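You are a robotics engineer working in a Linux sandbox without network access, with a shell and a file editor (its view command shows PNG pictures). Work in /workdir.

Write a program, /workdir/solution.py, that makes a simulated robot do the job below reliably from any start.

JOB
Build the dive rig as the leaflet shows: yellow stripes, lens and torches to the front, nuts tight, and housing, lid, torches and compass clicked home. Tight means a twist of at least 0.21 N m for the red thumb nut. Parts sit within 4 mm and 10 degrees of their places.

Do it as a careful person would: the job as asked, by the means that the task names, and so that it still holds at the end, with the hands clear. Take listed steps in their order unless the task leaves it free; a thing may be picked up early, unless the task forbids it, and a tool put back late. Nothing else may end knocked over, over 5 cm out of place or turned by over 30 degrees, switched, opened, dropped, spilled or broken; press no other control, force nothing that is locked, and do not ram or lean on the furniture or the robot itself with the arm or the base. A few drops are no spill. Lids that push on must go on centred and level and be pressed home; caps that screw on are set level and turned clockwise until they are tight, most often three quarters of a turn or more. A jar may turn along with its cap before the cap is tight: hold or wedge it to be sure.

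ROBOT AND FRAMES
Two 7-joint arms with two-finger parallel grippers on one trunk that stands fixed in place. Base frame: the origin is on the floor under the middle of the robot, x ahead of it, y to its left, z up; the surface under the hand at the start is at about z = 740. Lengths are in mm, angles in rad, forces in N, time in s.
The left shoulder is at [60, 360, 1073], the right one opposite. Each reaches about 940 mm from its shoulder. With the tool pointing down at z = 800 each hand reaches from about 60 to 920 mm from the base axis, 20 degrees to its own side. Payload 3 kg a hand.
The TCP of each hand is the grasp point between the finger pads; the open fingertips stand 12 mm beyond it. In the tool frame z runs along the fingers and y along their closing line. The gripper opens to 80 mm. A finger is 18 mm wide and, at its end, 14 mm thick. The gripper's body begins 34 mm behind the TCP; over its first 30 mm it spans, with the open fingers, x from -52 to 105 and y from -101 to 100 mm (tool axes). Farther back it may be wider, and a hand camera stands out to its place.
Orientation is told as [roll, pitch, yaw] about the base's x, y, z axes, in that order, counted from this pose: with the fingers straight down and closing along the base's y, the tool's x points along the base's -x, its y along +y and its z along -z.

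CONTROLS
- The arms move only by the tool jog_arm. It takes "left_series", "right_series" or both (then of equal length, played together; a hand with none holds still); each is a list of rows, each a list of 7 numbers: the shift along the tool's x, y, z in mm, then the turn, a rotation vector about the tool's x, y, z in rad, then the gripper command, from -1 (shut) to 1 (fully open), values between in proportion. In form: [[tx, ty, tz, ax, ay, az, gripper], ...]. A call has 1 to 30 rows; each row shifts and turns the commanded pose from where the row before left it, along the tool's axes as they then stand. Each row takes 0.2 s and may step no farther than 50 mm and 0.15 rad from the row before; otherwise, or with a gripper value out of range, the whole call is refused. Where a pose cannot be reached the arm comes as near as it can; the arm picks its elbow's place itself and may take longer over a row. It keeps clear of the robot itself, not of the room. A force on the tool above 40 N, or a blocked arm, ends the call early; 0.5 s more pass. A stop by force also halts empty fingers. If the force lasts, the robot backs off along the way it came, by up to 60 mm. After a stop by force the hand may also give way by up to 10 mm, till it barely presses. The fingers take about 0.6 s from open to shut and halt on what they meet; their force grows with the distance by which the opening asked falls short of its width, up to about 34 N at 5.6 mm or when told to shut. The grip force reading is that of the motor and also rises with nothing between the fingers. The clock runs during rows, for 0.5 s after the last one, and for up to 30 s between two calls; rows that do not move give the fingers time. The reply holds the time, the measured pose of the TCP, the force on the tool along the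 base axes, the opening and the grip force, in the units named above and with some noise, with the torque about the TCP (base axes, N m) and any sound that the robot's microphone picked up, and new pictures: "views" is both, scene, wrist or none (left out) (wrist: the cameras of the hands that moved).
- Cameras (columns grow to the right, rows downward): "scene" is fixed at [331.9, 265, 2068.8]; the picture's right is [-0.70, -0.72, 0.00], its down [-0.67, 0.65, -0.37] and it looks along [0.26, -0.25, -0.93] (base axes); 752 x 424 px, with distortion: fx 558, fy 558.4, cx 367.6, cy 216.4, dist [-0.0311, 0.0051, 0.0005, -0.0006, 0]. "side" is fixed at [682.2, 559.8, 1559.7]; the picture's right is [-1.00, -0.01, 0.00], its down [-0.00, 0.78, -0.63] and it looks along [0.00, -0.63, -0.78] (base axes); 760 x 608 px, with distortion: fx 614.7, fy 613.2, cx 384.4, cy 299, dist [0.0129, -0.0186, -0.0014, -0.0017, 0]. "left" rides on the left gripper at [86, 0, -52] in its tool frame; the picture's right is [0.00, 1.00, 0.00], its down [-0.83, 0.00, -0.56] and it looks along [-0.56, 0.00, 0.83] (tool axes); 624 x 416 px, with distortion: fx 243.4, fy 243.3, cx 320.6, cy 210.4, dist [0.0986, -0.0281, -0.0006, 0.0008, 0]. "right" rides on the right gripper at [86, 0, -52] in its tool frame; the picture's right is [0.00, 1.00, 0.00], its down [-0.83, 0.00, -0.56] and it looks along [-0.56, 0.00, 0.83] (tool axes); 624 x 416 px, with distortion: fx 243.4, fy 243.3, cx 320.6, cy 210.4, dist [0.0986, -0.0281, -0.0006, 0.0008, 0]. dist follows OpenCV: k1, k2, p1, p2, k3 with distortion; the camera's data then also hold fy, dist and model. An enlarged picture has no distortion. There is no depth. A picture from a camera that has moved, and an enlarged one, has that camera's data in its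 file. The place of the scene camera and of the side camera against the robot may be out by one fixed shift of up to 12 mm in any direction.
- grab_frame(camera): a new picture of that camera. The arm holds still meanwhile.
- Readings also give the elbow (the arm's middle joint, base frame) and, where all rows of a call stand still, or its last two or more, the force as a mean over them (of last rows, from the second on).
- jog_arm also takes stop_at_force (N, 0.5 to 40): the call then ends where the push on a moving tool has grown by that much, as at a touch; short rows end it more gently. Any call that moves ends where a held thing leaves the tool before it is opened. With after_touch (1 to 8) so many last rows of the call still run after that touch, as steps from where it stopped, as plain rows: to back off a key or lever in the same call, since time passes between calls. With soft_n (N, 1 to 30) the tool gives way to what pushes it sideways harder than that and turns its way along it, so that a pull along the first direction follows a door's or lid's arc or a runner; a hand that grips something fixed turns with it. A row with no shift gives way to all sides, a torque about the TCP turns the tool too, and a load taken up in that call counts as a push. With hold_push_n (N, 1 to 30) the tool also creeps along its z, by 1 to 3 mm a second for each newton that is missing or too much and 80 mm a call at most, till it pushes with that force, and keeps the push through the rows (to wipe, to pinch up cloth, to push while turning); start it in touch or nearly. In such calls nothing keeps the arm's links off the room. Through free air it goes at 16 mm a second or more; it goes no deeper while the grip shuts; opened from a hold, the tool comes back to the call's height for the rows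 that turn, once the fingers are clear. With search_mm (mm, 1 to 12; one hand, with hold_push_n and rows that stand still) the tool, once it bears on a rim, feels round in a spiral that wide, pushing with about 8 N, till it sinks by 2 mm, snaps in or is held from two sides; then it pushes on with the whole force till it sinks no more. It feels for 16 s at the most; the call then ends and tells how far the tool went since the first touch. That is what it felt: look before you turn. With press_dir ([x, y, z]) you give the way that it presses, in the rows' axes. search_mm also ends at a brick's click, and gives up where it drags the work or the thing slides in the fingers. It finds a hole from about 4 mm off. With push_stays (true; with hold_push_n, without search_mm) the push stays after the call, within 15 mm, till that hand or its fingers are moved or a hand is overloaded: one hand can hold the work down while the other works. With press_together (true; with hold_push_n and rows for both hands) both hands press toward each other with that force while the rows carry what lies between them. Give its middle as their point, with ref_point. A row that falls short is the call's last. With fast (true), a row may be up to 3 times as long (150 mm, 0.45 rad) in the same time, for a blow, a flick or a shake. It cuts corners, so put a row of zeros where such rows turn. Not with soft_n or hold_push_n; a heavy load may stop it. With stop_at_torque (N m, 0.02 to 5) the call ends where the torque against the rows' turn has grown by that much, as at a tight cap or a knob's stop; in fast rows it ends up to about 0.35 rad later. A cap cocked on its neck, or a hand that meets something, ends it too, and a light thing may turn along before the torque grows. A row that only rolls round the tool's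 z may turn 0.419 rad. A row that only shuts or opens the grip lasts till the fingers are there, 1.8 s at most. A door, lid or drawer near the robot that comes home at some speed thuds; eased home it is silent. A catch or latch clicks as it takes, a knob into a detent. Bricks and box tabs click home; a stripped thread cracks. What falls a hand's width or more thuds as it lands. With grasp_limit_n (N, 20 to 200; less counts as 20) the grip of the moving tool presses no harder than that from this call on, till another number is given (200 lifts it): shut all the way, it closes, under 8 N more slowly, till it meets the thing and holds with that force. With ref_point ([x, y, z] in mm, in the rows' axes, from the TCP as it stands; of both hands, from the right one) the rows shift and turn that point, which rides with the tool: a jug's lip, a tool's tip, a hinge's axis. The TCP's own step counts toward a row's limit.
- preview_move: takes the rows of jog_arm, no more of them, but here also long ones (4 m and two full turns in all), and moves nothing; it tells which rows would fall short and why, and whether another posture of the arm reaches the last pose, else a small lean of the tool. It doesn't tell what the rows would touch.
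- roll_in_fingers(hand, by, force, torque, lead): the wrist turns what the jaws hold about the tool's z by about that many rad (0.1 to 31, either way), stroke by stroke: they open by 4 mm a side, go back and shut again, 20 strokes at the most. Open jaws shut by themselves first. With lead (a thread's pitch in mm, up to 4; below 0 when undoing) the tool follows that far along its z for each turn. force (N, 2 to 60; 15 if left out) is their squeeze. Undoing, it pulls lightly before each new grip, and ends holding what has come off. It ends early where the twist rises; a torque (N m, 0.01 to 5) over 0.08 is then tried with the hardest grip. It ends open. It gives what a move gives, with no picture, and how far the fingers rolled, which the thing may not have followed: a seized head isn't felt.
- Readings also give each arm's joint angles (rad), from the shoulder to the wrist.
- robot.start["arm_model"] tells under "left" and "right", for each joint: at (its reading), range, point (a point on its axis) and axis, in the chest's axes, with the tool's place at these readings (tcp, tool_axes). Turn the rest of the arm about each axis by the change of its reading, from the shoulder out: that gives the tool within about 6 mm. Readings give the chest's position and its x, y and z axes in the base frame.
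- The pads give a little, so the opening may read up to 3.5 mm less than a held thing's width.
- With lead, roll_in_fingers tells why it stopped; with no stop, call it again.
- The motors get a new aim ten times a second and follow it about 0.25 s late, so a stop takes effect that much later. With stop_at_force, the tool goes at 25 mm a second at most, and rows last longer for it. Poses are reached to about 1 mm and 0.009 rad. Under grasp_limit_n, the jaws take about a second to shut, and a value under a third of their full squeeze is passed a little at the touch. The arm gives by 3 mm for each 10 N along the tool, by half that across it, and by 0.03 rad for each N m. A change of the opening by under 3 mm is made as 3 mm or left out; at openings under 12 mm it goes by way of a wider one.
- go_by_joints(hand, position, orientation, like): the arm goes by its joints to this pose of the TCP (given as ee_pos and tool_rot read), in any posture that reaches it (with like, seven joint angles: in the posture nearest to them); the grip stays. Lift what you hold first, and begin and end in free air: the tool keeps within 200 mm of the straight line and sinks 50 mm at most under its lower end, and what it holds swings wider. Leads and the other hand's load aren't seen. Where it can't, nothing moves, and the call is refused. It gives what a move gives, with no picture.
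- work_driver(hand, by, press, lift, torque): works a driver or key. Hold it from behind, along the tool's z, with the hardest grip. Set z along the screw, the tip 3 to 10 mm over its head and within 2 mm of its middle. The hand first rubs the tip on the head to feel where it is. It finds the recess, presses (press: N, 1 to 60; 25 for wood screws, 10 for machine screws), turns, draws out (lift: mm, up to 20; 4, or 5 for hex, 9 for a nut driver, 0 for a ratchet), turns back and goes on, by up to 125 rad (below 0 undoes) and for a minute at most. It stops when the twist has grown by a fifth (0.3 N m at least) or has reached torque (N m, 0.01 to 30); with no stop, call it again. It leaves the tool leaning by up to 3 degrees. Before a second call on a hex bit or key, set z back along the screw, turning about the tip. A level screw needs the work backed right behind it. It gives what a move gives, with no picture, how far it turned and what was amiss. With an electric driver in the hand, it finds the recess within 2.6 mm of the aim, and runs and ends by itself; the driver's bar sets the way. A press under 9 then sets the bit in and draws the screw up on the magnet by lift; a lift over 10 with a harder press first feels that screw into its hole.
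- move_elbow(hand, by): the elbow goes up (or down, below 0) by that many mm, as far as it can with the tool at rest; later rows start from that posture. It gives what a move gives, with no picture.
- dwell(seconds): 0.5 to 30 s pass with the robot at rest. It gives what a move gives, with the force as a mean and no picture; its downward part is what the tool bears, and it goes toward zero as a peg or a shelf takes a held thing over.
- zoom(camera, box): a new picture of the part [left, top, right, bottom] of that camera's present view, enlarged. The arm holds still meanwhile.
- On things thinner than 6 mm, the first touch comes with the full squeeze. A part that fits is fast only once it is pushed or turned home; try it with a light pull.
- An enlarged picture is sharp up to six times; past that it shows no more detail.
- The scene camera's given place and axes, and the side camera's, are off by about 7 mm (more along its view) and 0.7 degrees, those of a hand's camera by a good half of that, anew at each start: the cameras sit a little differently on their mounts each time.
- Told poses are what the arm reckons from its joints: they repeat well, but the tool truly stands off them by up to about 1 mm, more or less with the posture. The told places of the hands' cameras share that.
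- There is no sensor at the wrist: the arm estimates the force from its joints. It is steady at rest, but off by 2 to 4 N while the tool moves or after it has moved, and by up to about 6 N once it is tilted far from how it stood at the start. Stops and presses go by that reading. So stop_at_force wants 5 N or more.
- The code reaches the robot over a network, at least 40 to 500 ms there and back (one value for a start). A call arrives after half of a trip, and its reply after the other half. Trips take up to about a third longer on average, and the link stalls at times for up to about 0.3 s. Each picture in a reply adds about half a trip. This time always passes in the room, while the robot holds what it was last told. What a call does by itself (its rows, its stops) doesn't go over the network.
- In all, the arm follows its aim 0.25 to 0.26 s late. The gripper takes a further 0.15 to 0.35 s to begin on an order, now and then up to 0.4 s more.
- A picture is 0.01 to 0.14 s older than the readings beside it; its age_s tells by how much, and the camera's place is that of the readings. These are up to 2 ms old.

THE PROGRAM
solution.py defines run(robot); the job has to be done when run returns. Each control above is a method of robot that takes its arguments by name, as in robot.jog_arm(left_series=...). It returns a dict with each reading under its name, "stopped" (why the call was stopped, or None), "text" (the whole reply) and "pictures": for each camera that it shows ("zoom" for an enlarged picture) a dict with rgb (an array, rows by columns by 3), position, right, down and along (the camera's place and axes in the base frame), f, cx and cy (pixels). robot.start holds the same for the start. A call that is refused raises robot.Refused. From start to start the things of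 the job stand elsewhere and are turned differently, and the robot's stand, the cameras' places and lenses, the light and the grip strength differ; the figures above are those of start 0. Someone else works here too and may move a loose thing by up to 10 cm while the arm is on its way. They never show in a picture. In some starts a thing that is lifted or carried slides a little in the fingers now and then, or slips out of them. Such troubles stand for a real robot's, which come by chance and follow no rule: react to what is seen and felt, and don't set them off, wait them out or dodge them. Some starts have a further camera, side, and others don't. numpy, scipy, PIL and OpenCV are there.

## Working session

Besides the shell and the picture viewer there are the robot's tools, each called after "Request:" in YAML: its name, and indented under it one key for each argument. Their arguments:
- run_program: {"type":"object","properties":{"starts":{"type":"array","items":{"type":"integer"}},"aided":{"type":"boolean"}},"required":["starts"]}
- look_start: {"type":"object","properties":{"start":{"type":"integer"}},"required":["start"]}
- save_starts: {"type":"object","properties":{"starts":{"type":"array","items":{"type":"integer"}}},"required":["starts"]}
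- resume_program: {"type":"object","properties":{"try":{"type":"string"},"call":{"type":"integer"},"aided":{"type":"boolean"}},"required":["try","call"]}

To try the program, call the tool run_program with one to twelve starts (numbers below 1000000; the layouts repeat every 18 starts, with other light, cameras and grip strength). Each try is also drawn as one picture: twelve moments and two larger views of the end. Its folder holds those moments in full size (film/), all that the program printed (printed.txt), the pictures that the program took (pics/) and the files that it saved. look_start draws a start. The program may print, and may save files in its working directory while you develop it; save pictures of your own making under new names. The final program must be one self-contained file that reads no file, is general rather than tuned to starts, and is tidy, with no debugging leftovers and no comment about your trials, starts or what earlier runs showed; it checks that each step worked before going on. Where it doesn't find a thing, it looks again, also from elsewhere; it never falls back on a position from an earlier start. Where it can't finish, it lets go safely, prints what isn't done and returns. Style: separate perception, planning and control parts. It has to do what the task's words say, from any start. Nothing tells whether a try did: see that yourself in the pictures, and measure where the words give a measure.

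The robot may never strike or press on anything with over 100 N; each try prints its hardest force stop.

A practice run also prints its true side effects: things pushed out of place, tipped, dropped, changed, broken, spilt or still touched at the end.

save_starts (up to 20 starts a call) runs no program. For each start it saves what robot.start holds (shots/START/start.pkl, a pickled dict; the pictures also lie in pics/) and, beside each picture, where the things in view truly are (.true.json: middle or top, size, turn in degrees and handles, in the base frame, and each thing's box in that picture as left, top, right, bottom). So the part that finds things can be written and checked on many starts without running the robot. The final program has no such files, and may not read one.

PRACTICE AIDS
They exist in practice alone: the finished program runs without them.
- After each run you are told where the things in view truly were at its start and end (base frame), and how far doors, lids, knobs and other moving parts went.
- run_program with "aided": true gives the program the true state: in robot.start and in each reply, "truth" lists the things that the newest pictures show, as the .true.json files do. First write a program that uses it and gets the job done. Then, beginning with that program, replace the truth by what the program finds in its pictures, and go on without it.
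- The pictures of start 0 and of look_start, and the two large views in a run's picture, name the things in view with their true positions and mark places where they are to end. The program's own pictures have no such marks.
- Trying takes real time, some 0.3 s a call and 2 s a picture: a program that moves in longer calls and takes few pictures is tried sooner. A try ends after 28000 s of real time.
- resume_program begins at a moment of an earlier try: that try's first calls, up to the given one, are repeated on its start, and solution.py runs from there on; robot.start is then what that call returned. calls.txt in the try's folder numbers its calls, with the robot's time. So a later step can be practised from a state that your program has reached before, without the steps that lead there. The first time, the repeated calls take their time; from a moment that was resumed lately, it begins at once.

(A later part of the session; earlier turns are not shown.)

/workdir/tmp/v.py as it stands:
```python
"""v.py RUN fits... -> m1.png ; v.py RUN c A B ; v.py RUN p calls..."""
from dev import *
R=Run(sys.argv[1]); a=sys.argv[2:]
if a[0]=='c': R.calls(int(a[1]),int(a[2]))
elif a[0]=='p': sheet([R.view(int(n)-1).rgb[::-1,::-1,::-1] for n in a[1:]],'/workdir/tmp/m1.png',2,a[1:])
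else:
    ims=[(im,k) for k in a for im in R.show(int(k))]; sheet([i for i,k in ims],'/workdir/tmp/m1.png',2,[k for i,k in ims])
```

Request:
run_program:
  starts: [58,60,61,62,63,64,65,66]

```text
start 58: the program ran to its end; ended at 962 s after 358 calls; force stops 0; side effects: none; picture: runs/037_start58/film.png
truly, at the start (base frame, mm): blue rig base middle [625.0, -5.0, 805.0], turned 51.0 degrees; steel trim weight middle [771.0, 222.0, 750.0], turned -92.0 degrees; black hand grip middle [760.0, 343.0, 786.0], turned 22.0 degrees; steel trim weight middle [705.0, 225.0, 750.0], turned -92.0 degrees; black hand grip middle [649.0, 232.0, 786.0], turned 35.0 degrees; white rig camera middle [763.0, 133.0, 762.0], turned -93.0 degrees; orange slide filter middle [583.0, 233.0, 766.0], turned -92.0 degrees; blue top bar middle [626.0, -407.0, 767.0], turned -1.0 degrees; yellow float middle [798.0, -137.0, 762.0], turned -136.0 degrees; yellow float middle [686.0, -250.0, 766.0], turned -171.0 degrees; open-top rig housing middle [700.0, 341.0, 763.0], turned -92.0 degrees; teal housing lid middle [575.0, 345.0, 752.0], turned -92.0 degrees; red thumb nut middle [623.0, -205.0, 752.0], turned 14.0 degrees; red thumb nut middle [622.0, -283.0, 752.0], turned -88.0 degrees; black dive torch middle [766.0, -216.0, 779.0], turned -88.0 degrees; black dive torch middle [768.0, -284.0, 779.0], turned -88.0 degrees
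truly, at the end (base frame, mm): blue rig base middle [422.0, 2.0, 805.0], turned -90.0 degrees; steel trim weight middle [446.0, -70.0, 758.0], turned -50.0 degrees; black hand grip middle [421.0, 299.0, 782.0], turned -158.0 degrees; steel trim weight middle [422.0, 94.0, 758.0], turned 43.0 degrees; black hand grip middle [423.0, 350.0, 782.0], turned 96.0 degrees; white rig camera middle [426.0, 3.0, 778.0], turned -88.0 degrees; orange slide filter middle [403.0, 2.0, 785.0], turned 90.0 degrees; blue top bar middle [626.0, -407.0, 767.0], turned -1.0 degrees; yellow float middle [798.0, -137.0, 762.0], turned -136.0 degrees; yellow float middle [686.0, -250.0, 766.0], turned -171.0 degrees; open-top rig housing middle [421.0, 2.0, 771.0], turned -90.0 degrees; teal housing lid middle [426.0, 2.0, 798.0], turned -90.0 degrees; red thumb nut middle [623.0, -205.0, 752.0], turned 14.0 degrees; red thumb nut middle [622.0, -283.0, 752.0], turned -88.0 degrees; black dive torch middle [766.0, -216.0, 779.0], turned -88.0 degrees; black dive torch middle [768.0, -284.0, 779.0], turned -88.0 degrees
Trying again: dropped on purpose.
Trying again: dropped on purpose.
Trying again: dropped on purpose.
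Trying again: there is no way to take the weight.
Trying again: there is no way to take the weight.
Trying again: there is no way to take the weight.
Trying again: there is no way to take the weight.
Trying again: there is no way to take the weight.
Trying again: there is no way to take the weight.
Trying again: there is no way to take the weight.
GAVE UP there is no way to take the weight
not done ['weight', 'grip', 'grip', 'bar', 'nut', 'nut', 'compass', 'float', 'float', 'torch', 'torch']
calls 358 t 961.7 cpu 1183

start 60: the program ran to its end; ended at 1702 s after 884 calls; force stops 0; side effects: none; picture: runs/037_start60/film.png
truly, at the start (base frame, mm): blue rig base middle [717.0, -74.0, 805.0], turned -93.0 degrees; steel trim weight middle [603.0, 93.0, 746.0], turned -44.0 degrees; black hand grip middle [836.0, 270.0, 786.0], turned -33.0 degrees; steel trim weight middle [752.0, 205.0, 750.0], turned 133.0 degrees; black hand grip middle [820.0, 68.0, 782.0], turned 120.0 degrees; white rig camera middle [694.0, 295.0, 766.0], turned -91.0 degrees; orange slide filter middle [643.0, 184.0, 766.0], turned -91.0 degrees; blue top bar middle [723.0, -407.0, 771.0], turned 0.0 degrees; yellow float middle [813.0, -188.0, 762.0], turned -26.0 degrees; yellow float middle [744.0, -301.0, 766.0], turned -154.0 degrees; open-top rig housing middle [757.0, 295.0, 763.0], turned -91.0 degrees; teal housing lid middle [632.0, 296.0, 752.0], turned -91.0 degrees; red thumb nut middle [684.0, -243.0, 752.0], turned 17.0 degrees; red thumb nut middle [673.0, -325.0, 752.0], turned -90.0 degrees; black dive torch middle [819.0, -263.0, 779.0], turned -90.0 degrees; black dive torch middle [819.0, -331.0, 779.0], turned -90.0 degrees
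truly, at the end (base frame, mm): blue rig base middle [477.0, 1.0, 805.0], turned -91.0 degrees; steel trim weight middle [478.0, 93.0, 758.0], turned 119.0 degrees; black hand grip middle [479.0, 93.0, 806.0], turned -35.0 degrees; steel trim weight middle [476.0, -91.0, 758.0], turned 132.0 degrees; black hand grip middle [476.0, -92.0, 806.0], turned 134.0 degrees; white rig camera middle [481.0, 1.0, 778.0], turned -93.0 degrees; orange slide filter middle [458.0, 1.0, 785.0], turned -90.0 degrees; blue top bar middle [478.0, 0.0, 865.0], turned -91.0 degrees; yellow float middle [477.0, -45.0, 878.0], turned 34.0 degrees; yellow float middle [479.0, 46.0, 878.0], turned -161.0 degrees; open-top rig housing middle [476.0, 1.0, 771.0], turned -91.0 degrees; teal housing lid middle [481.0, 1.0, 798.0], turned 89.0 degrees; red thumb nut middle [478.0, 93.0, 864.0], turned -62.0 degrees; red thumb nut middle [476.0, -91.0, 864.0], turned -2.0 degrees; black dive torch middle [480.0, 134.0, 879.0], turned -91.0 degrees; black dive torch middle [475.0, -134.0, 879.0], turned -91.0 degrees
Trying again: dropped on purpose.
Trying again: dropped on purpose.
Trying again: dropped on purpose.
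Trying again: dropped on purpose.
Trying again: dropped on purpose.
Trying again: dropped on purpose.
not done []
calls 884 t 1701.7 cpu 224

start 61: the program ran to its end; ended at 1353 s after 741 calls; force stops 0; side effects: none; picture: runs/037_start61/film.png
truly, at the start (base frame, mm): blue rig base middle [670.0, 39.0, 805.0], turned 23.0 degrees; steel trim weight middle [772.0, 219.0, 750.0], turned -92.0 degrees; black hand grip middle [781.0, 340.0, 786.0], turned -92.0 degrees; steel trim weight middle [706.0, 221.0, 750.0], turned -92.0 degrees; black hand grip middle [634.0, 248.0, 786.0], turned 133.0 degrees; white rig camera middle [639.0, 340.0, 766.0], turned -92.0 degrees; orange slide filter middle [585.0, 230.0, 766.0], turned -92.0 degrees; blue top bar middle [673.0, -357.0, 771.0], turned 0.0 degrees; yellow float middle [685.0, -220.0, 766.0], turned 19.0 degrees; yellow float middle [565.0, -136.0, 762.0], turned -30.0 degrees; open-top rig housing middle [720.0, 315.0, 763.0], turned -89.0 degrees; teal housing lid middle [577.0, 342.0, 752.0], turned -92.0 degrees; red thumb nut middle [623.0, -207.0, 752.0], turned -90.0 degrees; red thumb nut middle [623.0, -275.0, 752.0], turned -90.0 degrees; black dive torch middle [769.0, -213.0, 779.0], turned -90.0 degrees; black dive torch middle [769.0, -281.0, 779.0], turned -90.0 degrees
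truly, at the end (base frame, mm): blue rig base middle [422.0, 3.0, 805.0], turned -91.0 degrees; steel trim weight middle [421.0, -89.0, 758.0], turned -45.0 degrees; black hand grip middle [420.0, -88.0, 806.0], turned -93.0 degrees; steel trim weight middle [423.0, 94.0, 758.0], turned -38.0 degrees; black hand grip middle [422.0, 95.0, 806.0], turned 132.0 degrees; white rig camera middle [425.0, 2.0, 778.0], turned -92.0 degrees; orange slide filter middle [402.0, 4.0, 785.0], turned 88.0 degrees; blue top bar middle [421.0, 3.0, 865.0], turned -91.0 degrees; yellow float middle [420.0, -43.0, 878.0], turned -9.0 degrees; yellow float middle [421.0, 49.0, 878.0], turned 165.0 degrees; open-top rig housing middle [421.0, 3.0, 771.0], turned -91.0 degrees; teal housing lid middle [426.0, 3.0, 798.0], turned 89.0 degrees; red thumb nut middle [420.0, -89.0, 864.0], turned -21.0 degrees; red thumb nut middle [423.0, 95.0, 864.0], turned -107.0 degrees; black dive torch middle [423.0, 137.0, 879.0], turned -91.0 degrees; black dive torch middle [420.0, -131.0, 879.0], turned -91.0 degrees
Trying again: dropped on purpose.
Trying again: the left arm did not get through (stopped in row 8 (left hand): the held thing left the tool; the commanded pose is now the measured one).
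Trying again: dropped on purpose.
not done []
calls 741 t 1352.7 cpu 184

start 62: the program ran to its end; ended at 1591 s after 888 calls; force stops 0; side effects: none; picture: runs/037_start62/film.png
truly, at the start (base frame, mm): blue rig base middle [640.0, -54.0, 805.0], turned -172.0 degrees; steel trim weight middle [756.0, 108.0, 750.0], turned -40.0 degrees; black hand grip middle [777.0, 241.0, 786.0], turned -90.0 degrees; steel trim weight middle [644.0, 117.0, 750.0], turned -65.0 degrees; black hand grip middle [605.0, 39.0, 782.0], turned -76.0 degrees; white rig camera middle [635.0, 235.0, 766.0], turned -90.0 degrees; orange slide filter middle [585.0, 123.0, 766.0], turned -90.0 degrees; blue top bar middle [705.0, -495.0, 769.0], turned 175.0 degrees; yellow float middle [704.0, -343.0, 766.0], turned 49.0 degrees; yellow float middle [771.0, -226.0, 762.0], turned 110.0 degrees; open-top rig housing middle [698.0, 235.0, 763.0], turned -90.0 degrees; teal housing lid middle [573.0, 235.0, 752.0], turned -90.0 degrees; red thumb nut middle [623.0, -307.0, 752.0], turned -90.0 degrees; red thumb nut middle [637.0, -378.0, 752.0], turned 164.0 degrees; black dive torch middle [769.0, -313.0, 779.0], turned -90.0 degrees; black dive torch middle [769.0, -381.0, 779.0], turned -90.0 degrees
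truly, at the end (base frame, mm): blue rig base middle [422.0, 4.0, 805.0], turned -91.0 degrees; steel trim weight middle [423.0, 97.0, 758.0], turned 65.0 degrees; black hand grip middle [421.0, -89.0, 806.0], turned 49.0 degrees; steel trim weight middle [421.0, -88.0, 758.0], turned 71.0 degrees; black hand grip middle [422.0, 97.0, 806.0], turned -75.0 degrees; white rig camera middle [426.0, 5.0, 778.0], turned -90.0 degrees; orange slide filter middle [402.0, 4.0, 785.0], turned 90.0 degrees; blue top bar middle [422.0, 4.0, 865.0], turned -90.0 degrees; yellow float middle [422.0, 50.0, 878.0], turned 48.0 degrees; yellow float middle [422.0, -42.0, 878.0], turned 114.0 degrees; open-top rig housing middle [421.0, 4.0, 771.0], turned -91.0 degrees; teal housing lid middle [426.0, 4.0, 798.0], turned 89.0 degrees; red thumb nut middle [421.0, -88.0, 864.0], turned -172.0 degrees; red thumb nut middle [423.0, 96.0, 864.0], turned 173.0 degrees; black dive torch middle [423.0, 138.0, 879.0], turned -90.0 degrees; black dive torch middle [421.0, -130.0, 879.0], turned -90.0 degrees
Trying again: the grip has slipped out of the fingers.
Trying again: dropped on purpose.
Trying again: dropped on purpose.
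Trying again: dropped on purpose.
Trying again: the fingers missed the compass.
Trying again: dropped on purpose.
not done []
calls 888 t 1590.6 cpu 238

start 63: the program ran to its end; ended at 1464 s after 812 calls; force stops 0; side effects: none; picture: runs/037_start63/film.png
truly, at the start (base frame, mm): blue rig base middle [620.0, -4.0, 805.0], turned -16.0 degrees; steel trim weight middle [560.0, 148.0, 746.0], turned 176.0 degrees; black hand grip middle [641.0, 251.0, 786.0], turned 58.0 degrees; steel trim weight middle [703.0, 241.0, 750.0], turned -91.0 degrees; black hand grip middle [738.0, 134.0, 782.0], turned -120.0 degrees; white rig camera middle [789.0, 222.0, 766.0], turned 88.0 degrees; orange slide filter middle [585.0, 223.0, 766.0], turned -90.0 degrees; blue top bar middle [715.0, -358.0, 771.0], turned -176.0 degrees; yellow float middle [604.0, -128.0, 762.0], turned -160.0 degrees; yellow float middle [699.0, -255.0, 766.0], turned -135.0 degrees; open-top rig housing middle [698.0, 335.0, 763.0], turned -90.0 degrees; teal housing lid middle [573.0, 335.0, 752.0], turned -90.0 degrees; red thumb nut middle [623.0, -207.0, 752.0], turned -90.0 degrees; red thumb nut middle [623.0, -275.0, 752.0], turned -90.0 degrees; black dive torch middle [769.0, -213.0, 779.0], turned -90.0 degrees; black dive torch middle [769.0, -281.0, 779.0], turned -90.0 degrees
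truly, at the end (base frame, mm): blue rig base middle [421.0, 4.0, 805.0], turned -90.0 degrees; steel trim weight middle [422.0, 96.0, 758.0], turned -95.0 degrees; black hand grip middle [422.0, -88.0, 806.0], turned 58.0 degrees; steel trim weight middle [421.0, -88.0, 758.0], turned -61.0 degrees; black hand grip middle [422.0, 96.0, 806.0], turned -120.0 degrees; white rig camera middle [425.0, 3.0, 778.0], turned -89.0 degrees; orange slide filter middle [402.0, 3.0, 785.0], turned -90.0 degrees; blue top bar middle [422.0, 4.0, 865.0], turned -90.0 degrees; yellow float middle [422.0, -41.0, 878.0], turned -160.0 degrees; yellow float middle [422.0, 50.0, 878.0], turned -138.0 degrees; open-top rig housing middle [420.0, 4.0, 771.0], turned -90.0 degrees; teal housing lid middle [425.0, 4.0, 798.0], turned 90.0 degrees; red thumb nut middle [421.0, -88.0, 864.0], turned -155.0 degrees; red thumb nut middle [421.0, 96.0, 864.0], turned -144.0 degrees; black dive torch middle [421.0, -130.0, 879.0], turned -90.0 degrees; black dive torch middle [422.0, 138.0, 879.0], turned -90.0 degrees
Trying again: dropped on purpose.
Trying again: dropped on purpose.
Trying again: dropped on purpose.
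not done []
calls 812 t 1464.5 cpu 243

start 64: the program ran to its end; ended at 1256 s after 712 calls; force stops 0; side effects: none; picture: runs/037_start64/film.png
truly, at the start (base frame, mm): blue rig base middle [673.0, -14.0, 805.0], turned -175.0 degrees; steel trim weight middle [647.0, 216.0, 750.0], turned 83.0 degrees; black hand grip middle [766.0, 146.0, 782.0], turned -94.0 degrees; steel trim weight middle [725.0, 239.0, 750.0], turned -7.0 degrees; black hand grip middle [777.0, 285.0, 786.0], turned -90.0 degrees; white rig camera middle [635.0, 335.0, 766.0], turned -90.0 degrees; orange slide filter middle [585.0, 223.0, 766.0], turned -90.0 degrees; blue top bar middle [673.0, -357.0, 771.0], turned 0.0 degrees; yellow float middle [782.0, -134.0, 762.0], turned 9.0 degrees; yellow float middle [571.0, -122.0, 762.0], turned 77.0 degrees; open-top rig housing middle [698.0, 335.0, 763.0], turned -90.0 degrees; teal housing lid middle [573.0, 335.0, 752.0], turned -90.0 degrees; red thumb nut middle [623.0, -207.0, 752.0], turned -90.0 degrees; red thumb nut middle [623.0, -275.0, 752.0], turned -90.0 degrees; black dive torch middle [769.0, -213.0, 779.0], turned -90.0 degrees; black dive torch middle [769.0, -281.0, 779.0], turned -90.0 degrees
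truly, at the end (base frame, mm): blue rig base middle [419.0, 3.0, 805.0], turned -90.0 degrees; steel trim weight middle [420.0, 96.0, 758.0], turned 22.0 degrees; black hand grip middle [420.0, 95.0, 806.0], turned -95.0 degrees; steel trim weight middle [420.0, -89.0, 758.0], turned -7.0 degrees; black hand grip middle [419.0, -90.0, 806.0], turned -91.0 degrees; white rig camera middle [423.0, 3.0, 778.0], turned -91.0 degrees; orange slide filter middle [401.0, 2.0, 785.0], turned 89.0 degrees; blue top bar middle [420.0, 3.0, 865.0], turned -90.0 degrees; yellow float middle [420.0, -43.0, 878.0], turned -22.0 degrees; yellow float middle [421.0, 48.0, 878.0], turned 76.0 degrees; open-top rig housing middle [419.0, 3.0, 771.0], turned -91.0 degrees; teal housing lid middle [423.0, 3.0, 798.0], turned 89.0 degrees; red thumb nut middle [419.0, -89.0, 864.0], turned -154.0 degrees; red thumb nut middle [420.0, 95.0, 864.0], turned -79.0 degrees; black dive torch middle [419.0, -131.0, 879.0], turned -90.0 degrees; black dive torch middle [421.0, 137.0, 879.0], turned -90.0 degrees
Trying again: dropped on purpose.
Trying again: dropped on purpose.
not done []
calls 712 t 1256.1 cpu 128

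start 65: the program ran to its end; ended at 1083 s after 673 calls; force stops 0; side effects: none; picture: runs/037_start65/film.png
truly, at the start (base frame, mm): blue rig base middle [784.0, -72.0, 805.0], turned -19.0 degrees; steel trim weight middle [775.0, 84.0, 746.0], turned -36.0 degrees; black hand grip middle [693.0, 104.0, 782.0], turned -125.0 degrees; steel trim weight middle [816.0, 178.0, 750.0], turned 131.0 degrees; black hand grip middle [877.0, 235.0, 786.0], turned -90.0 degrees; white rig camera middle [724.0, 233.0, 766.0], turned -98.0 degrees; orange slide filter middle [685.0, 173.0, 766.0], turned -90.0 degrees; blue top bar middle [806.0, -423.0, 771.0], turned 12.0 degrees; yellow float middle [755.0, -199.0, 762.0], turned -93.0 degrees; yellow float middle [801.0, -317.0, 766.0], turned -57.0 degrees; open-top rig housing middle [798.0, 285.0, 763.0], turned -90.0 degrees; teal housing lid middle [673.0, 285.0, 752.0], turned -90.0 degrees; red thumb nut middle [740.0, -254.0, 752.0], turned 109.0 degrees; red thumb nut middle [723.0, -325.0, 752.0], turned -90.0 degrees; black dive torch middle [869.0, -263.0, 779.0], turned -90.0 degrees; black dive torch middle [869.0, -331.0, 779.0], turned -90.0 degrees
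truly, at the end (base frame, mm): blue rig base middle [521.0, 2.0, 805.0], turned -90.0 degrees; steel trim weight middle [522.0, -90.0, 758.0], turned 25.0 degrees; black hand grip middle [521.0, 95.0, 806.0], turned -119.0 degrees; steel trim weight middle [521.0, 94.0, 758.0], turned 86.0 degrees; black hand grip middle [521.0, -90.0, 806.0], turned -89.0 degrees; white rig camera middle [524.0, 2.0, 778.0], turned -89.0 degrees; orange slide filter middle [502.0, 2.0, 785.0], turned 91.0 degrees; blue top bar middle [522.0, 3.0, 865.0], turned -90.0 degrees; yellow float middle [522.0, -44.0, 878.0], turned -93.0 degrees; yellow float middle [521.0, 48.0, 878.0], turned -56.0 degrees; open-top rig housing middle [520.0, 2.0, 771.0], turned -89.0 degrees; teal housing lid middle [525.0, 2.0, 798.0], turned 91.0 degrees; red thumb nut middle [521.0, -90.0, 864.0], turned 159.0 degrees; red thumb nut middle [521.0, 94.0, 864.0], turned 114.0 degrees; black dive torch middle [522.0, -131.0, 879.0], turned -89.0 degrees; black dive torch middle [521.0, 137.0, 879.0], turned -90.0 degrees
Trying again: dropped on purpose.
not done []
calls 673 t 1082.9 cpu 115

start 66: the program ran to its end; ended at 2840 s after 1348 calls; force stops 0; side effects: none; picture: runs/037_start66/film.png
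truly, at the start (base frame, mm): blue rig base middle [715.0, 86.0, 805.0], turned -89.0 degrees; steel trim weight middle [603.0, 245.0, 746.0], turned 23.0 degrees; black hand grip middle [829.0, 449.0, 786.0], turned -90.0 degrees; steel trim weight middle [749.0, 345.0, 750.0], turned -23.0 degrees; black hand grip middle [821.0, 371.0, 786.0], turned -3.0 degrees; white rig camera middle [833.0, 316.0, 766.0], turned -174.0 degrees; orange slide filter middle [636.0, 332.0, 766.0], turned -90.0 degrees; blue top bar middle [723.0, -257.0, 771.0], turned 0.0 degrees; yellow float middle [741.0, -107.0, 766.0], turned -90.0 degrees; yellow float middle [741.0, -175.0, 766.0], turned -90.0 degrees; open-top rig housing middle [750.0, 444.0, 763.0], turned -90.0 degrees; teal housing lid middle [625.0, 445.0, 752.0], turned -90.0 degrees; red thumb nut middle [665.0, -101.0, 752.0], turned -75.0 degrees; red thumb nut middle [673.0, -175.0, 752.0], turned -90.0 degrees; black dive torch middle [819.0, -113.0, 779.0], turned -90.0 degrees; black dive torch middle [819.0, -181.0, 779.0], turned -90.0 degrees
truly, at the end (base frame, mm): blue rig base middle [470.0, 0.0, 805.0], turned -90.0 degrees; steel trim weight middle [469.0, 92.0, 758.0], turned -51.0 degrees; black hand grip middle [470.0, -92.0, 806.0], turned 90.0 degrees; steel trim weight middle [470.0, -92.0, 758.0], turned 129.0 degrees; black hand grip middle [470.0, 93.0, 806.0], turned -1.0 degrees; white rig camera middle [474.0, -1.0, 778.0], turned -89.0 degrees; orange slide filter middle [451.0, -1.0, 785.0], turned -90.0 degrees; blue top bar middle [470.0, 0.0, 865.0], turned -90.0 degrees; yellow float middle [470.0, 46.0, 878.0], turned 135.0 degrees; yellow float middle [470.0, -47.0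, 878.0], turned -90.0 degrees; open-top rig housing middle [469.0, 0.0, 771.0], turned -90.0 degrees; teal housing lid middle [474.0, 0.0, 798.0], turned 90.0 degrees; red thumb nut middle [471.0, -92.0, 864.0], turned -65.0 degrees; red thumb nut middle [469.0, 92.0, 864.0], turned -141.0 degrees; black dive torch middle [470.0, 134.0, 879.0], turned -90.0 degrees; black dive torch middle [470.0, -134.0, 879.0], turned -90.0 degrees
Trying again: dropped on purpose.
Trying again: dropped on purpose.
Trying again: dropped on purpose.
Trying again: the compass could not be taken.
Trying again: the compass could not be taken.
Trying again: dropped on purpose.
Trying again: dropped on purpose.
not done []
calls 1348 t 2839.9 cpu 549
```

```bash
cd /workdir; grep -n "DROPPED\|TROUBLE" runs/037_start66/trace.txt | cut -c1-100; grep -v "suspect\| rig #\|confirm tray\|   !" runs/037_start66/trace.txt | awk '/DROPPED compass/{p=1} p' | cut -c1-190 | head -30
```

```text
93:[105] DROPPED camera [608. 304. 805.]
94:[106] TROUBLE dropped on purpose
334:[479] DROPPED nut [558. -96. 825.]
336:[480] TROUBLE dropped on purpose
422:[667] DROPPED compass [569. -93. 835.]
424:[668] TROUBLE dropped on purpose
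545:[841] TROUBLE the compass could not be taken
671:[1019] TROUBLE the compass could not be taken
821:[1216] DROPPED torch [722. -94. 780.]
822:[1217] TROUBLE dropped on purpose
859:[1270] DROPPED torch [692. 132. 777.]
860:[1271] TROUBLE dropped on purpose
[667] DROPPED compass [569. -93. 835.]
[668] TROUBLE dropped on purpose
[668] ===== T668 t=1281.8 cpu 196
[683] fallen compass #682 e0.68 c1.00 n586 in1.0 x=0.005,0.018,0.003,-0.001,0.001,-0.023 @515.8,-145.4,756.8 y57.1 l1.67
[683] plan compass False 10.50 0.00 w 29.80
[688] confirm compass #686 e0.60 c0.68 n199 in1.0 x=3.65,-0.13,-0.074,0.016 @519.4,-145.7,756.5 y58.0 l1.67
[700] fallen compass #750 e0.68 c0.99 n609 in1.0 x=0.003,0.03,-0.01,0,-0.001,-0.024 @516.1,-145.5,755.9 y69.6 l1.66
[700] plan compass False 12.90 0.00 w 29.80
[705] confirm compass #755 e0.63 c0.65 n198 in1.0 x=3.57,0.12,-0.031,0.004 @519.7,-145.5,756.2 y69.9 l1.66
[717] fallen compass #799 e0.70 c0.98 n614 in1.0 x=-0.007,-0.013,0.006,-0.001,0,0.038 @516.2,-145.6,755.4 y67.2 l1.65
[717] plan compass False 5.30 0.00 w 29.80
[722] confirm compass #803 e0.63 c0.64 n198 in1.0 x=3.57,0.11,-0.058,0.008 @519.7,-145.6,756.1 y67.6 l1.65
[734] fallen compass #845 e0.69 c1.00 n615 in1.0 x=0.085,-0.015,-0.12,0.001,-0.012,0.031 @516.2,-145.5,755.6 y-80.2 l1.66
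[734] plan compass False 9.20 0.00 w 29.80
[739] confirm compass #849 e0.64 c0.65 n198 in1.0 x=3.28,0.35,-0.072,0.013 @519.4,-145.3,756.4 y-79.5 l1.66
[751] fallen compass #920 e0.68 c1.00 n617 in1.0 x=-0.006,-0.024,-0.009,0.001,-0.002,0.018 @516.2,-145.6,755.3 y-96.3 l1.65
[751] plan compass False 18.30 0.00 w 30.04
[756] confirm compass #925 e0.70 c0.64 n198 in1.0 x=3.72,0.28,-0.029,0.018 @519.8,-145.4,756.2 y-95.3 l1.65
[768] fallen compass #984 e0.68 c0.99 n613 in1.0 x=-0.005,0.016,0.022,-0.001,0.002,0.012 @516.2,-145.4,756.1 y-88.5 l1.65
[768] plan compass False 9.30 0.00 w 29.80
[773] confirm compass #988 e0.65 c0.69 n198 in1.0 x=3.47,-0.093,-0.061,0.02 @519.6,-145.6,756.1 y-87.4 l1.65
[785] fallen compass #1045 e0.68 c0.99 n617 in1.0 x=0.01,0.006,0.023,-0,0.002,-0.034 @516.2,-145.4,755.1 y-71.8 l1.65
[785] plan compass False 18.30 0.00 w 30.07
[790] confirm compass #1050 e0.67 c0.61 n197 in1.0 x=3.57,0.23,-0.022,0.008 @519.7,-145.3,756.2 y-71.4 l1.65
[802] fallen compass #1103 e0.68 c0.99 n594 in1.0 x=-0.017,0.026,0.04,0.001,0.003,0.049 @516.0,-145.5,755.6 y-70.8 l1.68
[802] plan compass False 18.20 0.00 w 30.01
[807] confirm compass #1108 e0.65 c0.73 n197 in1.0 x=3.46,0.46,-0.056,-0.011 @519.5,-144.9,756.6 y-71.4 l1.68
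[819] fallen compass #1170 e0.66 c0.99 n604 in1.0 x=0.038,-0.001,-0.005,0.002,0.001,0.009 @516.0,-145.4,755.6 y64.1 l1.65
[819] plan compass False 11.80 0.00 w 29.80
[824] confirm compass #1174 e0.63 c0.62 n196 in1.0 x=3.29,0.33,-0.072,-0.002 @519.3,-145.1,756.2 y64.0 l1.65
```

```bash
cd /workdir/tmp; grep -v "suspect\| rig #\|confirm tray\|   !" ../runs/037_start66/trace.txt | awk -F'[][]' '$2>=1010 && $2<=1150' | cut -c1-150 | tail -22; python v.py 037_start66 750 755 >/dev/null; python -c "
import cv2; im=cv2.imread('m1.png'); print(im.shape)"
```

```text
[1104] fallen compass #2124 e0.68 c0.99 n612 in1.0 x=0.03,-0.024,-0.022,-0,-0.002,0.069 @516.1,-145.5,756.5 y-100.1 l1.67
[1104] plan compass False 18.20 0.00 w 30.06
[1109] confirm compass #2128 e0.71 c0.71 n196 in1.0 x=3.31,-0.032,-0.078,0.022 @519.3,-145.7,756.4 y-98.8 l1.67
[1109] take compass left [ 530.58 -148.99  771.27    2.9     0.11    0.47] 46 [-15.4  -2.9]
[1112] confirm compass #2130 e0.70 c0.56 n197 in1.0 x=1.04,0.088,-0.12,-0.039 @520.5,-145.2,756.3 y-101.0 l1.67
[1114] gripped 26.90 [-0.7  0.2 -0. ]
[1118] held compass #2131 e0.73 c1.00 n189 in1.0 x=-0.49,0.031,0.97,0.001,0.033,-0.024 @478.2,300.6,772.5 y52.5 l0.44
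[1120] set down [0.2 0.  2.4] -1.70
[1123] confirm compass #2133 e0.69 c0.89 n196 in1.0 x=15.9,0.7,0.093,-0.03 @494.7,301.5,744.8 y50.5 l0.47
[1134] fallen compass #2189 e0.81 c0.87 n786 in1.0 x=-0.012,-0.004,0.002,-0.001,0.002,-0 @486.8,300.5,741.0 y47.9 l0.00
[1134] plan compass True 1.50 0.00 w 29.80
[1137] confirm compass #2193 e0.65 c0.80 n197 in1.0 x=0.5,-0.47,0.058,-0.005 @487.3,300.0,740.1 y47.6 l0.00
[1137] take compass left [487.2  299.98 761.09  -0.22   0.    -0.  ] 46 [ -8.  -48.8]
[1140] confirm compass #2194 e0.77 c0.99 n187 in1.0 x=0.34,0.5,0.19,-0 @487.6,300.5,740.3 y47.6 l0.00
[1142] gripped 27.80 [ 0.3 -0.4  0.4]
[1146] held compass #2195 e0.81 c0.95 n334 in1.0 x=0.91,0.055,-1.42,0.003,-0.005,0.003 @470.5,1.3,893.6 y-90.3 l0.00
[1146] carrier bar #2197 e0.70 c0.92 n878 in1.0 x=0.041,0.009,0.024,-0 @471.7,0.6,848.2 y-90.4 l0.00
[1146] miss [ 1.2 -0.7] [-0.001 -0.004 -0.001] 42.40
[1149] held compass #2198 e0.84 c0.95 n332 in1.0 x=0.18,0.041,-0.1,0.002,0.004,-0.004 @471.3,0.5,862.4 y-90.7 l0.01
[1149] carrier bar #2200 e0.65 c0.88 n492 in0.9 x=0.042,0.093,0.18,-0.003 @471.9,0.3,848.7 y-90.4 l0.00
[1149] miss [ 0.61 -0.06] [-0.006 -0.003  0.005] 10.66
[1149] drop 0.00 0.00
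(1248, 1248, 3)
```

View /workdir/tmp/m1.png

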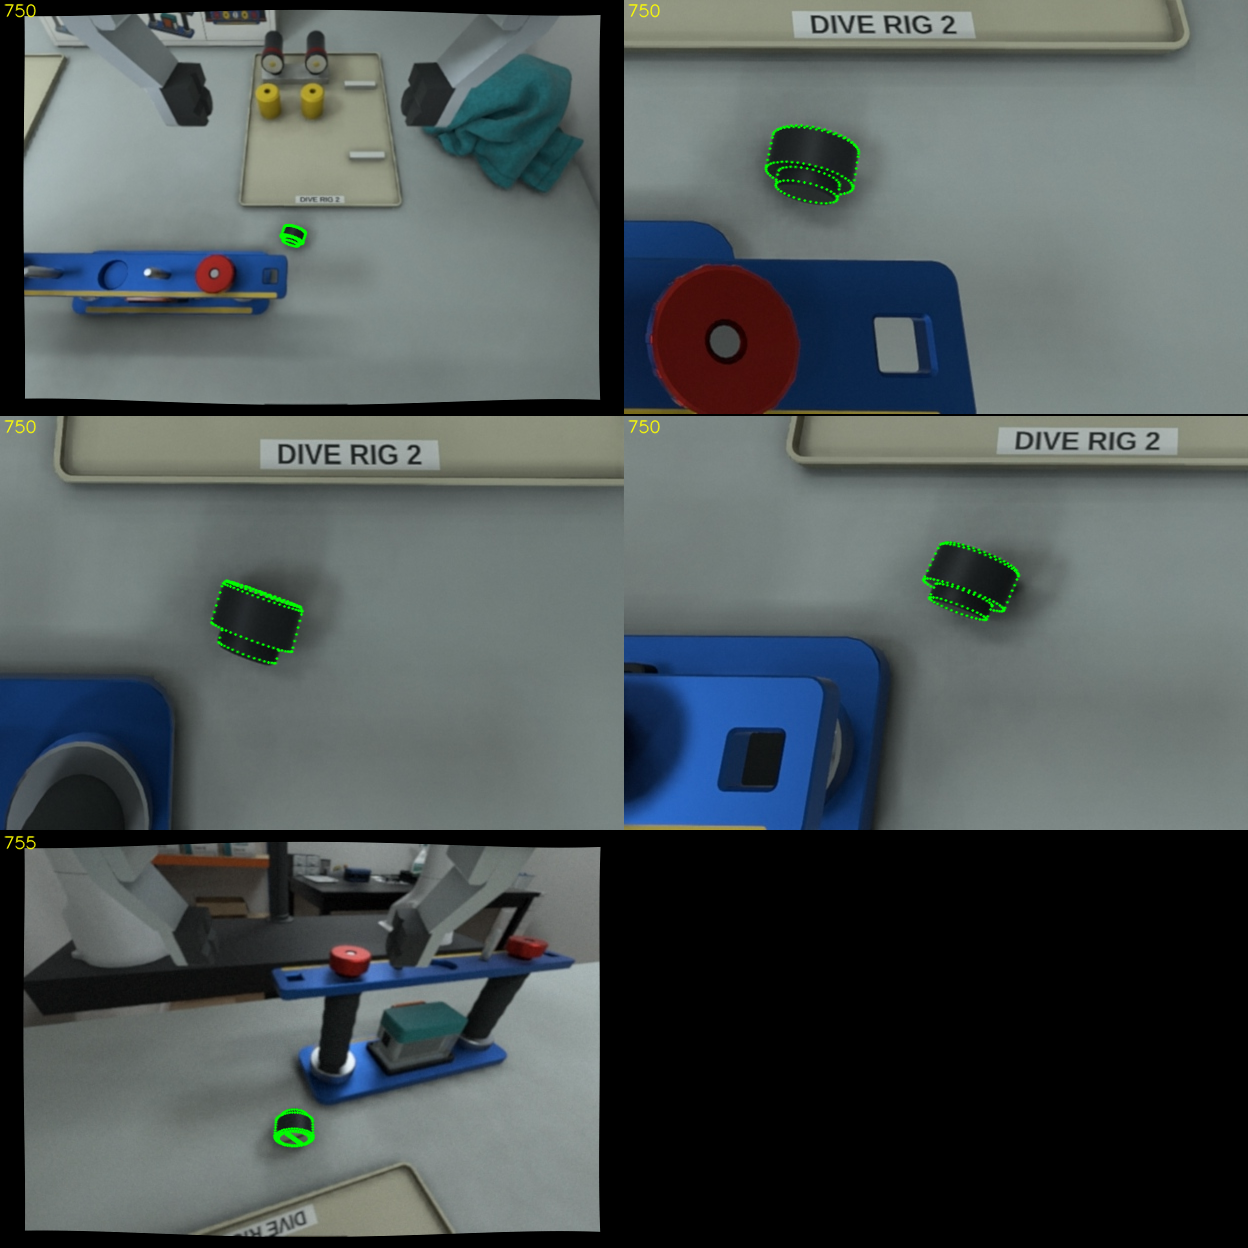

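```bash
cd /workdir; ls; ls src tmp | head -150; grep -n "def confirm" -A60 src/33_scene.py
```

```text
pics
runs
shots
solution.py
src
start0
tmp
src:
00_head.py
10_geometry.py
20_shapes.py
21_parts.py
22_hand.py
23_kinds.py
30_view.py
31_fit.py
32_find.py
32z_tumble.py
33_scene.py
40_reach.py
41_grasps.py
42_steps.py
50_arm.py
60_job.py

tmp:
a.txt
a0.txt
a1.txt
b.txt
ba.pkl
base_exp.py
build.py
cal0.pkl
cal0b.pkl
dev.py
dims.py
e1.py
e2.py
e3.py
e4.py
e5.py
e6.py
e7.py
e8.py
ed.py
exp2.py
fallen.pkl
final_030.py
final_037.py
fx.pkl
hooks.py
lev1.pkl
lev2.pkl
lint.py
m1.png
m2.png
mont.py
new19.txt
old
old19.txt
scene0.pkl
scene1.pkl
scene11.pkl
scene12.pkl
scene14.pkl
scene16.pkl
scene17.pkl
scene2.pkl
scene4.pkl
scene8.pkl
scene9.pkl
src_017
src_019
src_020
src_024
src_026
src_028
src_030
src_036
src_037
t1.py
t10.py
t11.py
t12.py
t13.py
t14.py
t15.py
t16.py
t17.py
t18.py
t19.py
t2.py
t20.py
t21.py
t22.py
t23.py
t24.py
t25.py
t26.py
t27.py
t28.py
t29.py
t3.py
t30.py
t31.py
t32.py
t33.py
t34.py
t35.py
t36.py
t37.py
t38.py
t39.py
t4.py
t40.py
t41.py
t42.py
t43.py
t44.py
t45.py
t46.py
t47.py
t48.py
t49.py
t5.py
t50.py
t51.py
t52.py
t6.py
t60.py
t7.py
t8.py
t9.py
tr.sh
truth.py
tumble.pkl
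v.py
x1.py
x_drops.py
x_fuzz.py
x_once.py
x_short.py
211:    def confirm(self, views, thing):
212-        """Bring a loose thing's pose up to date, or note its loss. Tells whether it was seen."""
213-        result = self.refit(views, thing.kind, thing.pose, but=[thing])
214-        if result.score < 0.5:
215-            result = best_of([result, self.refit(views, thing.kind, thing.pose, but=[thing], loose=3.0)])
216-        TRACE("confirm", thing.kind.name, result)
217-        if result.sure or result.holds and gap_between(result.pose, thing.pose) < 2.5:
218-            thing.pose = result.pose
219-            return True
220-        if result.count > 60 and result.in_picture > 0.6:
221-            self.lose(thing)
222-        return False
223-
224:    def confirm_round(self, views, thing):
225-        """Confirm a thing and what is next to it. Tells whether the thing was seen."""
226-        near = [t for t in self.things if t is not thing and not t.mounted and norm(t.middle - thing.middle) < 140]
227-        for tray in self.fixtures[:2]:
228-            if norm(tray.middle - thing.middle) < 200:
229-                result = fit_pose(views, [tray.body], [1, 1, 0, 0, 0, 0.006], self.bodies())
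230-                TRACE("confirm tray", result)
231-                tray.pose = result.pose if result.holds else tray.pose
232-        seen = self.confirm(views, thing)
233-        for other in near:
234-            self.confirm(views, other)
235-        self.find(views, {t.kind for t in near + [thing] if t not in self.things and lean(t.pose) < 0.01})
236-        return seen
237-
238-    def move_rig(self, motion):
239-        for thing in self.things:
240-            if thing.mounted:
241-                thing.pose = motion @ thing.pose
242-
243-    def find_rig(self, view):
244-        """Find the rig after it has been moved. Tells whether that worked."""
245-        plate = (self.named("bar", True) or self.named("base", True))[0]
246-        template, z, yaw = Template(plate.kind.shape, pose(), BLUE), plate.pose[2, 3], heading(plate.pose)
247-        loose = view.covered([t.body for t in self.things if not t.mounted])
248-        places = [template.best_place(view, pixels, z, (yaw - 0.8, yaw + 0.8))
249-                  for pixels in patches(view, BLUE, loose, 300)]
250-        for (x, y, yaw), _ in sorted(places, key=lambda pair: -pair[1])[:3]:
251-            motion = pose(x, y, z, yaw) @ inv(plate.pose)
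252-            self.move_rig(motion)
253-            if self.follow_rig([view], 3):
254-                return True
255-            self.move_rig(inv(motion))
256-        return False
257-
258-    def follow_rig(self, views, loose=1.0):
259-        """Bring the pose of the rig, with all that is on it, up to date."""
260-        plates = self.named("base", True) + self.named("bar", True)
261-        motion = np.eye(4)
262-        for scale in sorted({loose, 1.0}, reverse=True):
263-            others = [(t.kind.shape, motion @ t.pose if t.mounted else t.pose) for t in self.things if t not in plates]
264-            result = fit_pose(views, [(t.kind.shape, motion @ t.pose) for t in plates],
265-                              [2 * scale, 2 * scale, 1.2, 0, 0, 0.015 * scale], others)
266-            motion = result.pose @ inv(plates[0].pose)
267-            TRACE("rig", result)
268-        if result.holds:
269-            self.move_rig(motion)
270-        return result.holds
271-
272-    def follow_carrier(self, views, thing):
273-        """Take up the play that a part has in its seat on the rig."""
274-        result = fit_pose(views, [thing.body], [0.6, 0.6, 0.3, 0, 0, 0.6 / thing.kind.shape.radius],
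275-                          self.bodies(but=[thing]))
276-        TRACE("carrier", thing.kind.name, result)
277-        if result.holds:
278-            thing.pose = result.pose
279-
280-    def follow_nut(self, views, nut):
281-        """Bring the place of a nut on its post up to date."""
282-        result = fit_pose(views, [nut.body], [2, 2, 0.8, 0, 0, 0], self.bodies(but=[nut]))
283-        TRACE("nut", len(views), result)
284-        if result.holds:
```

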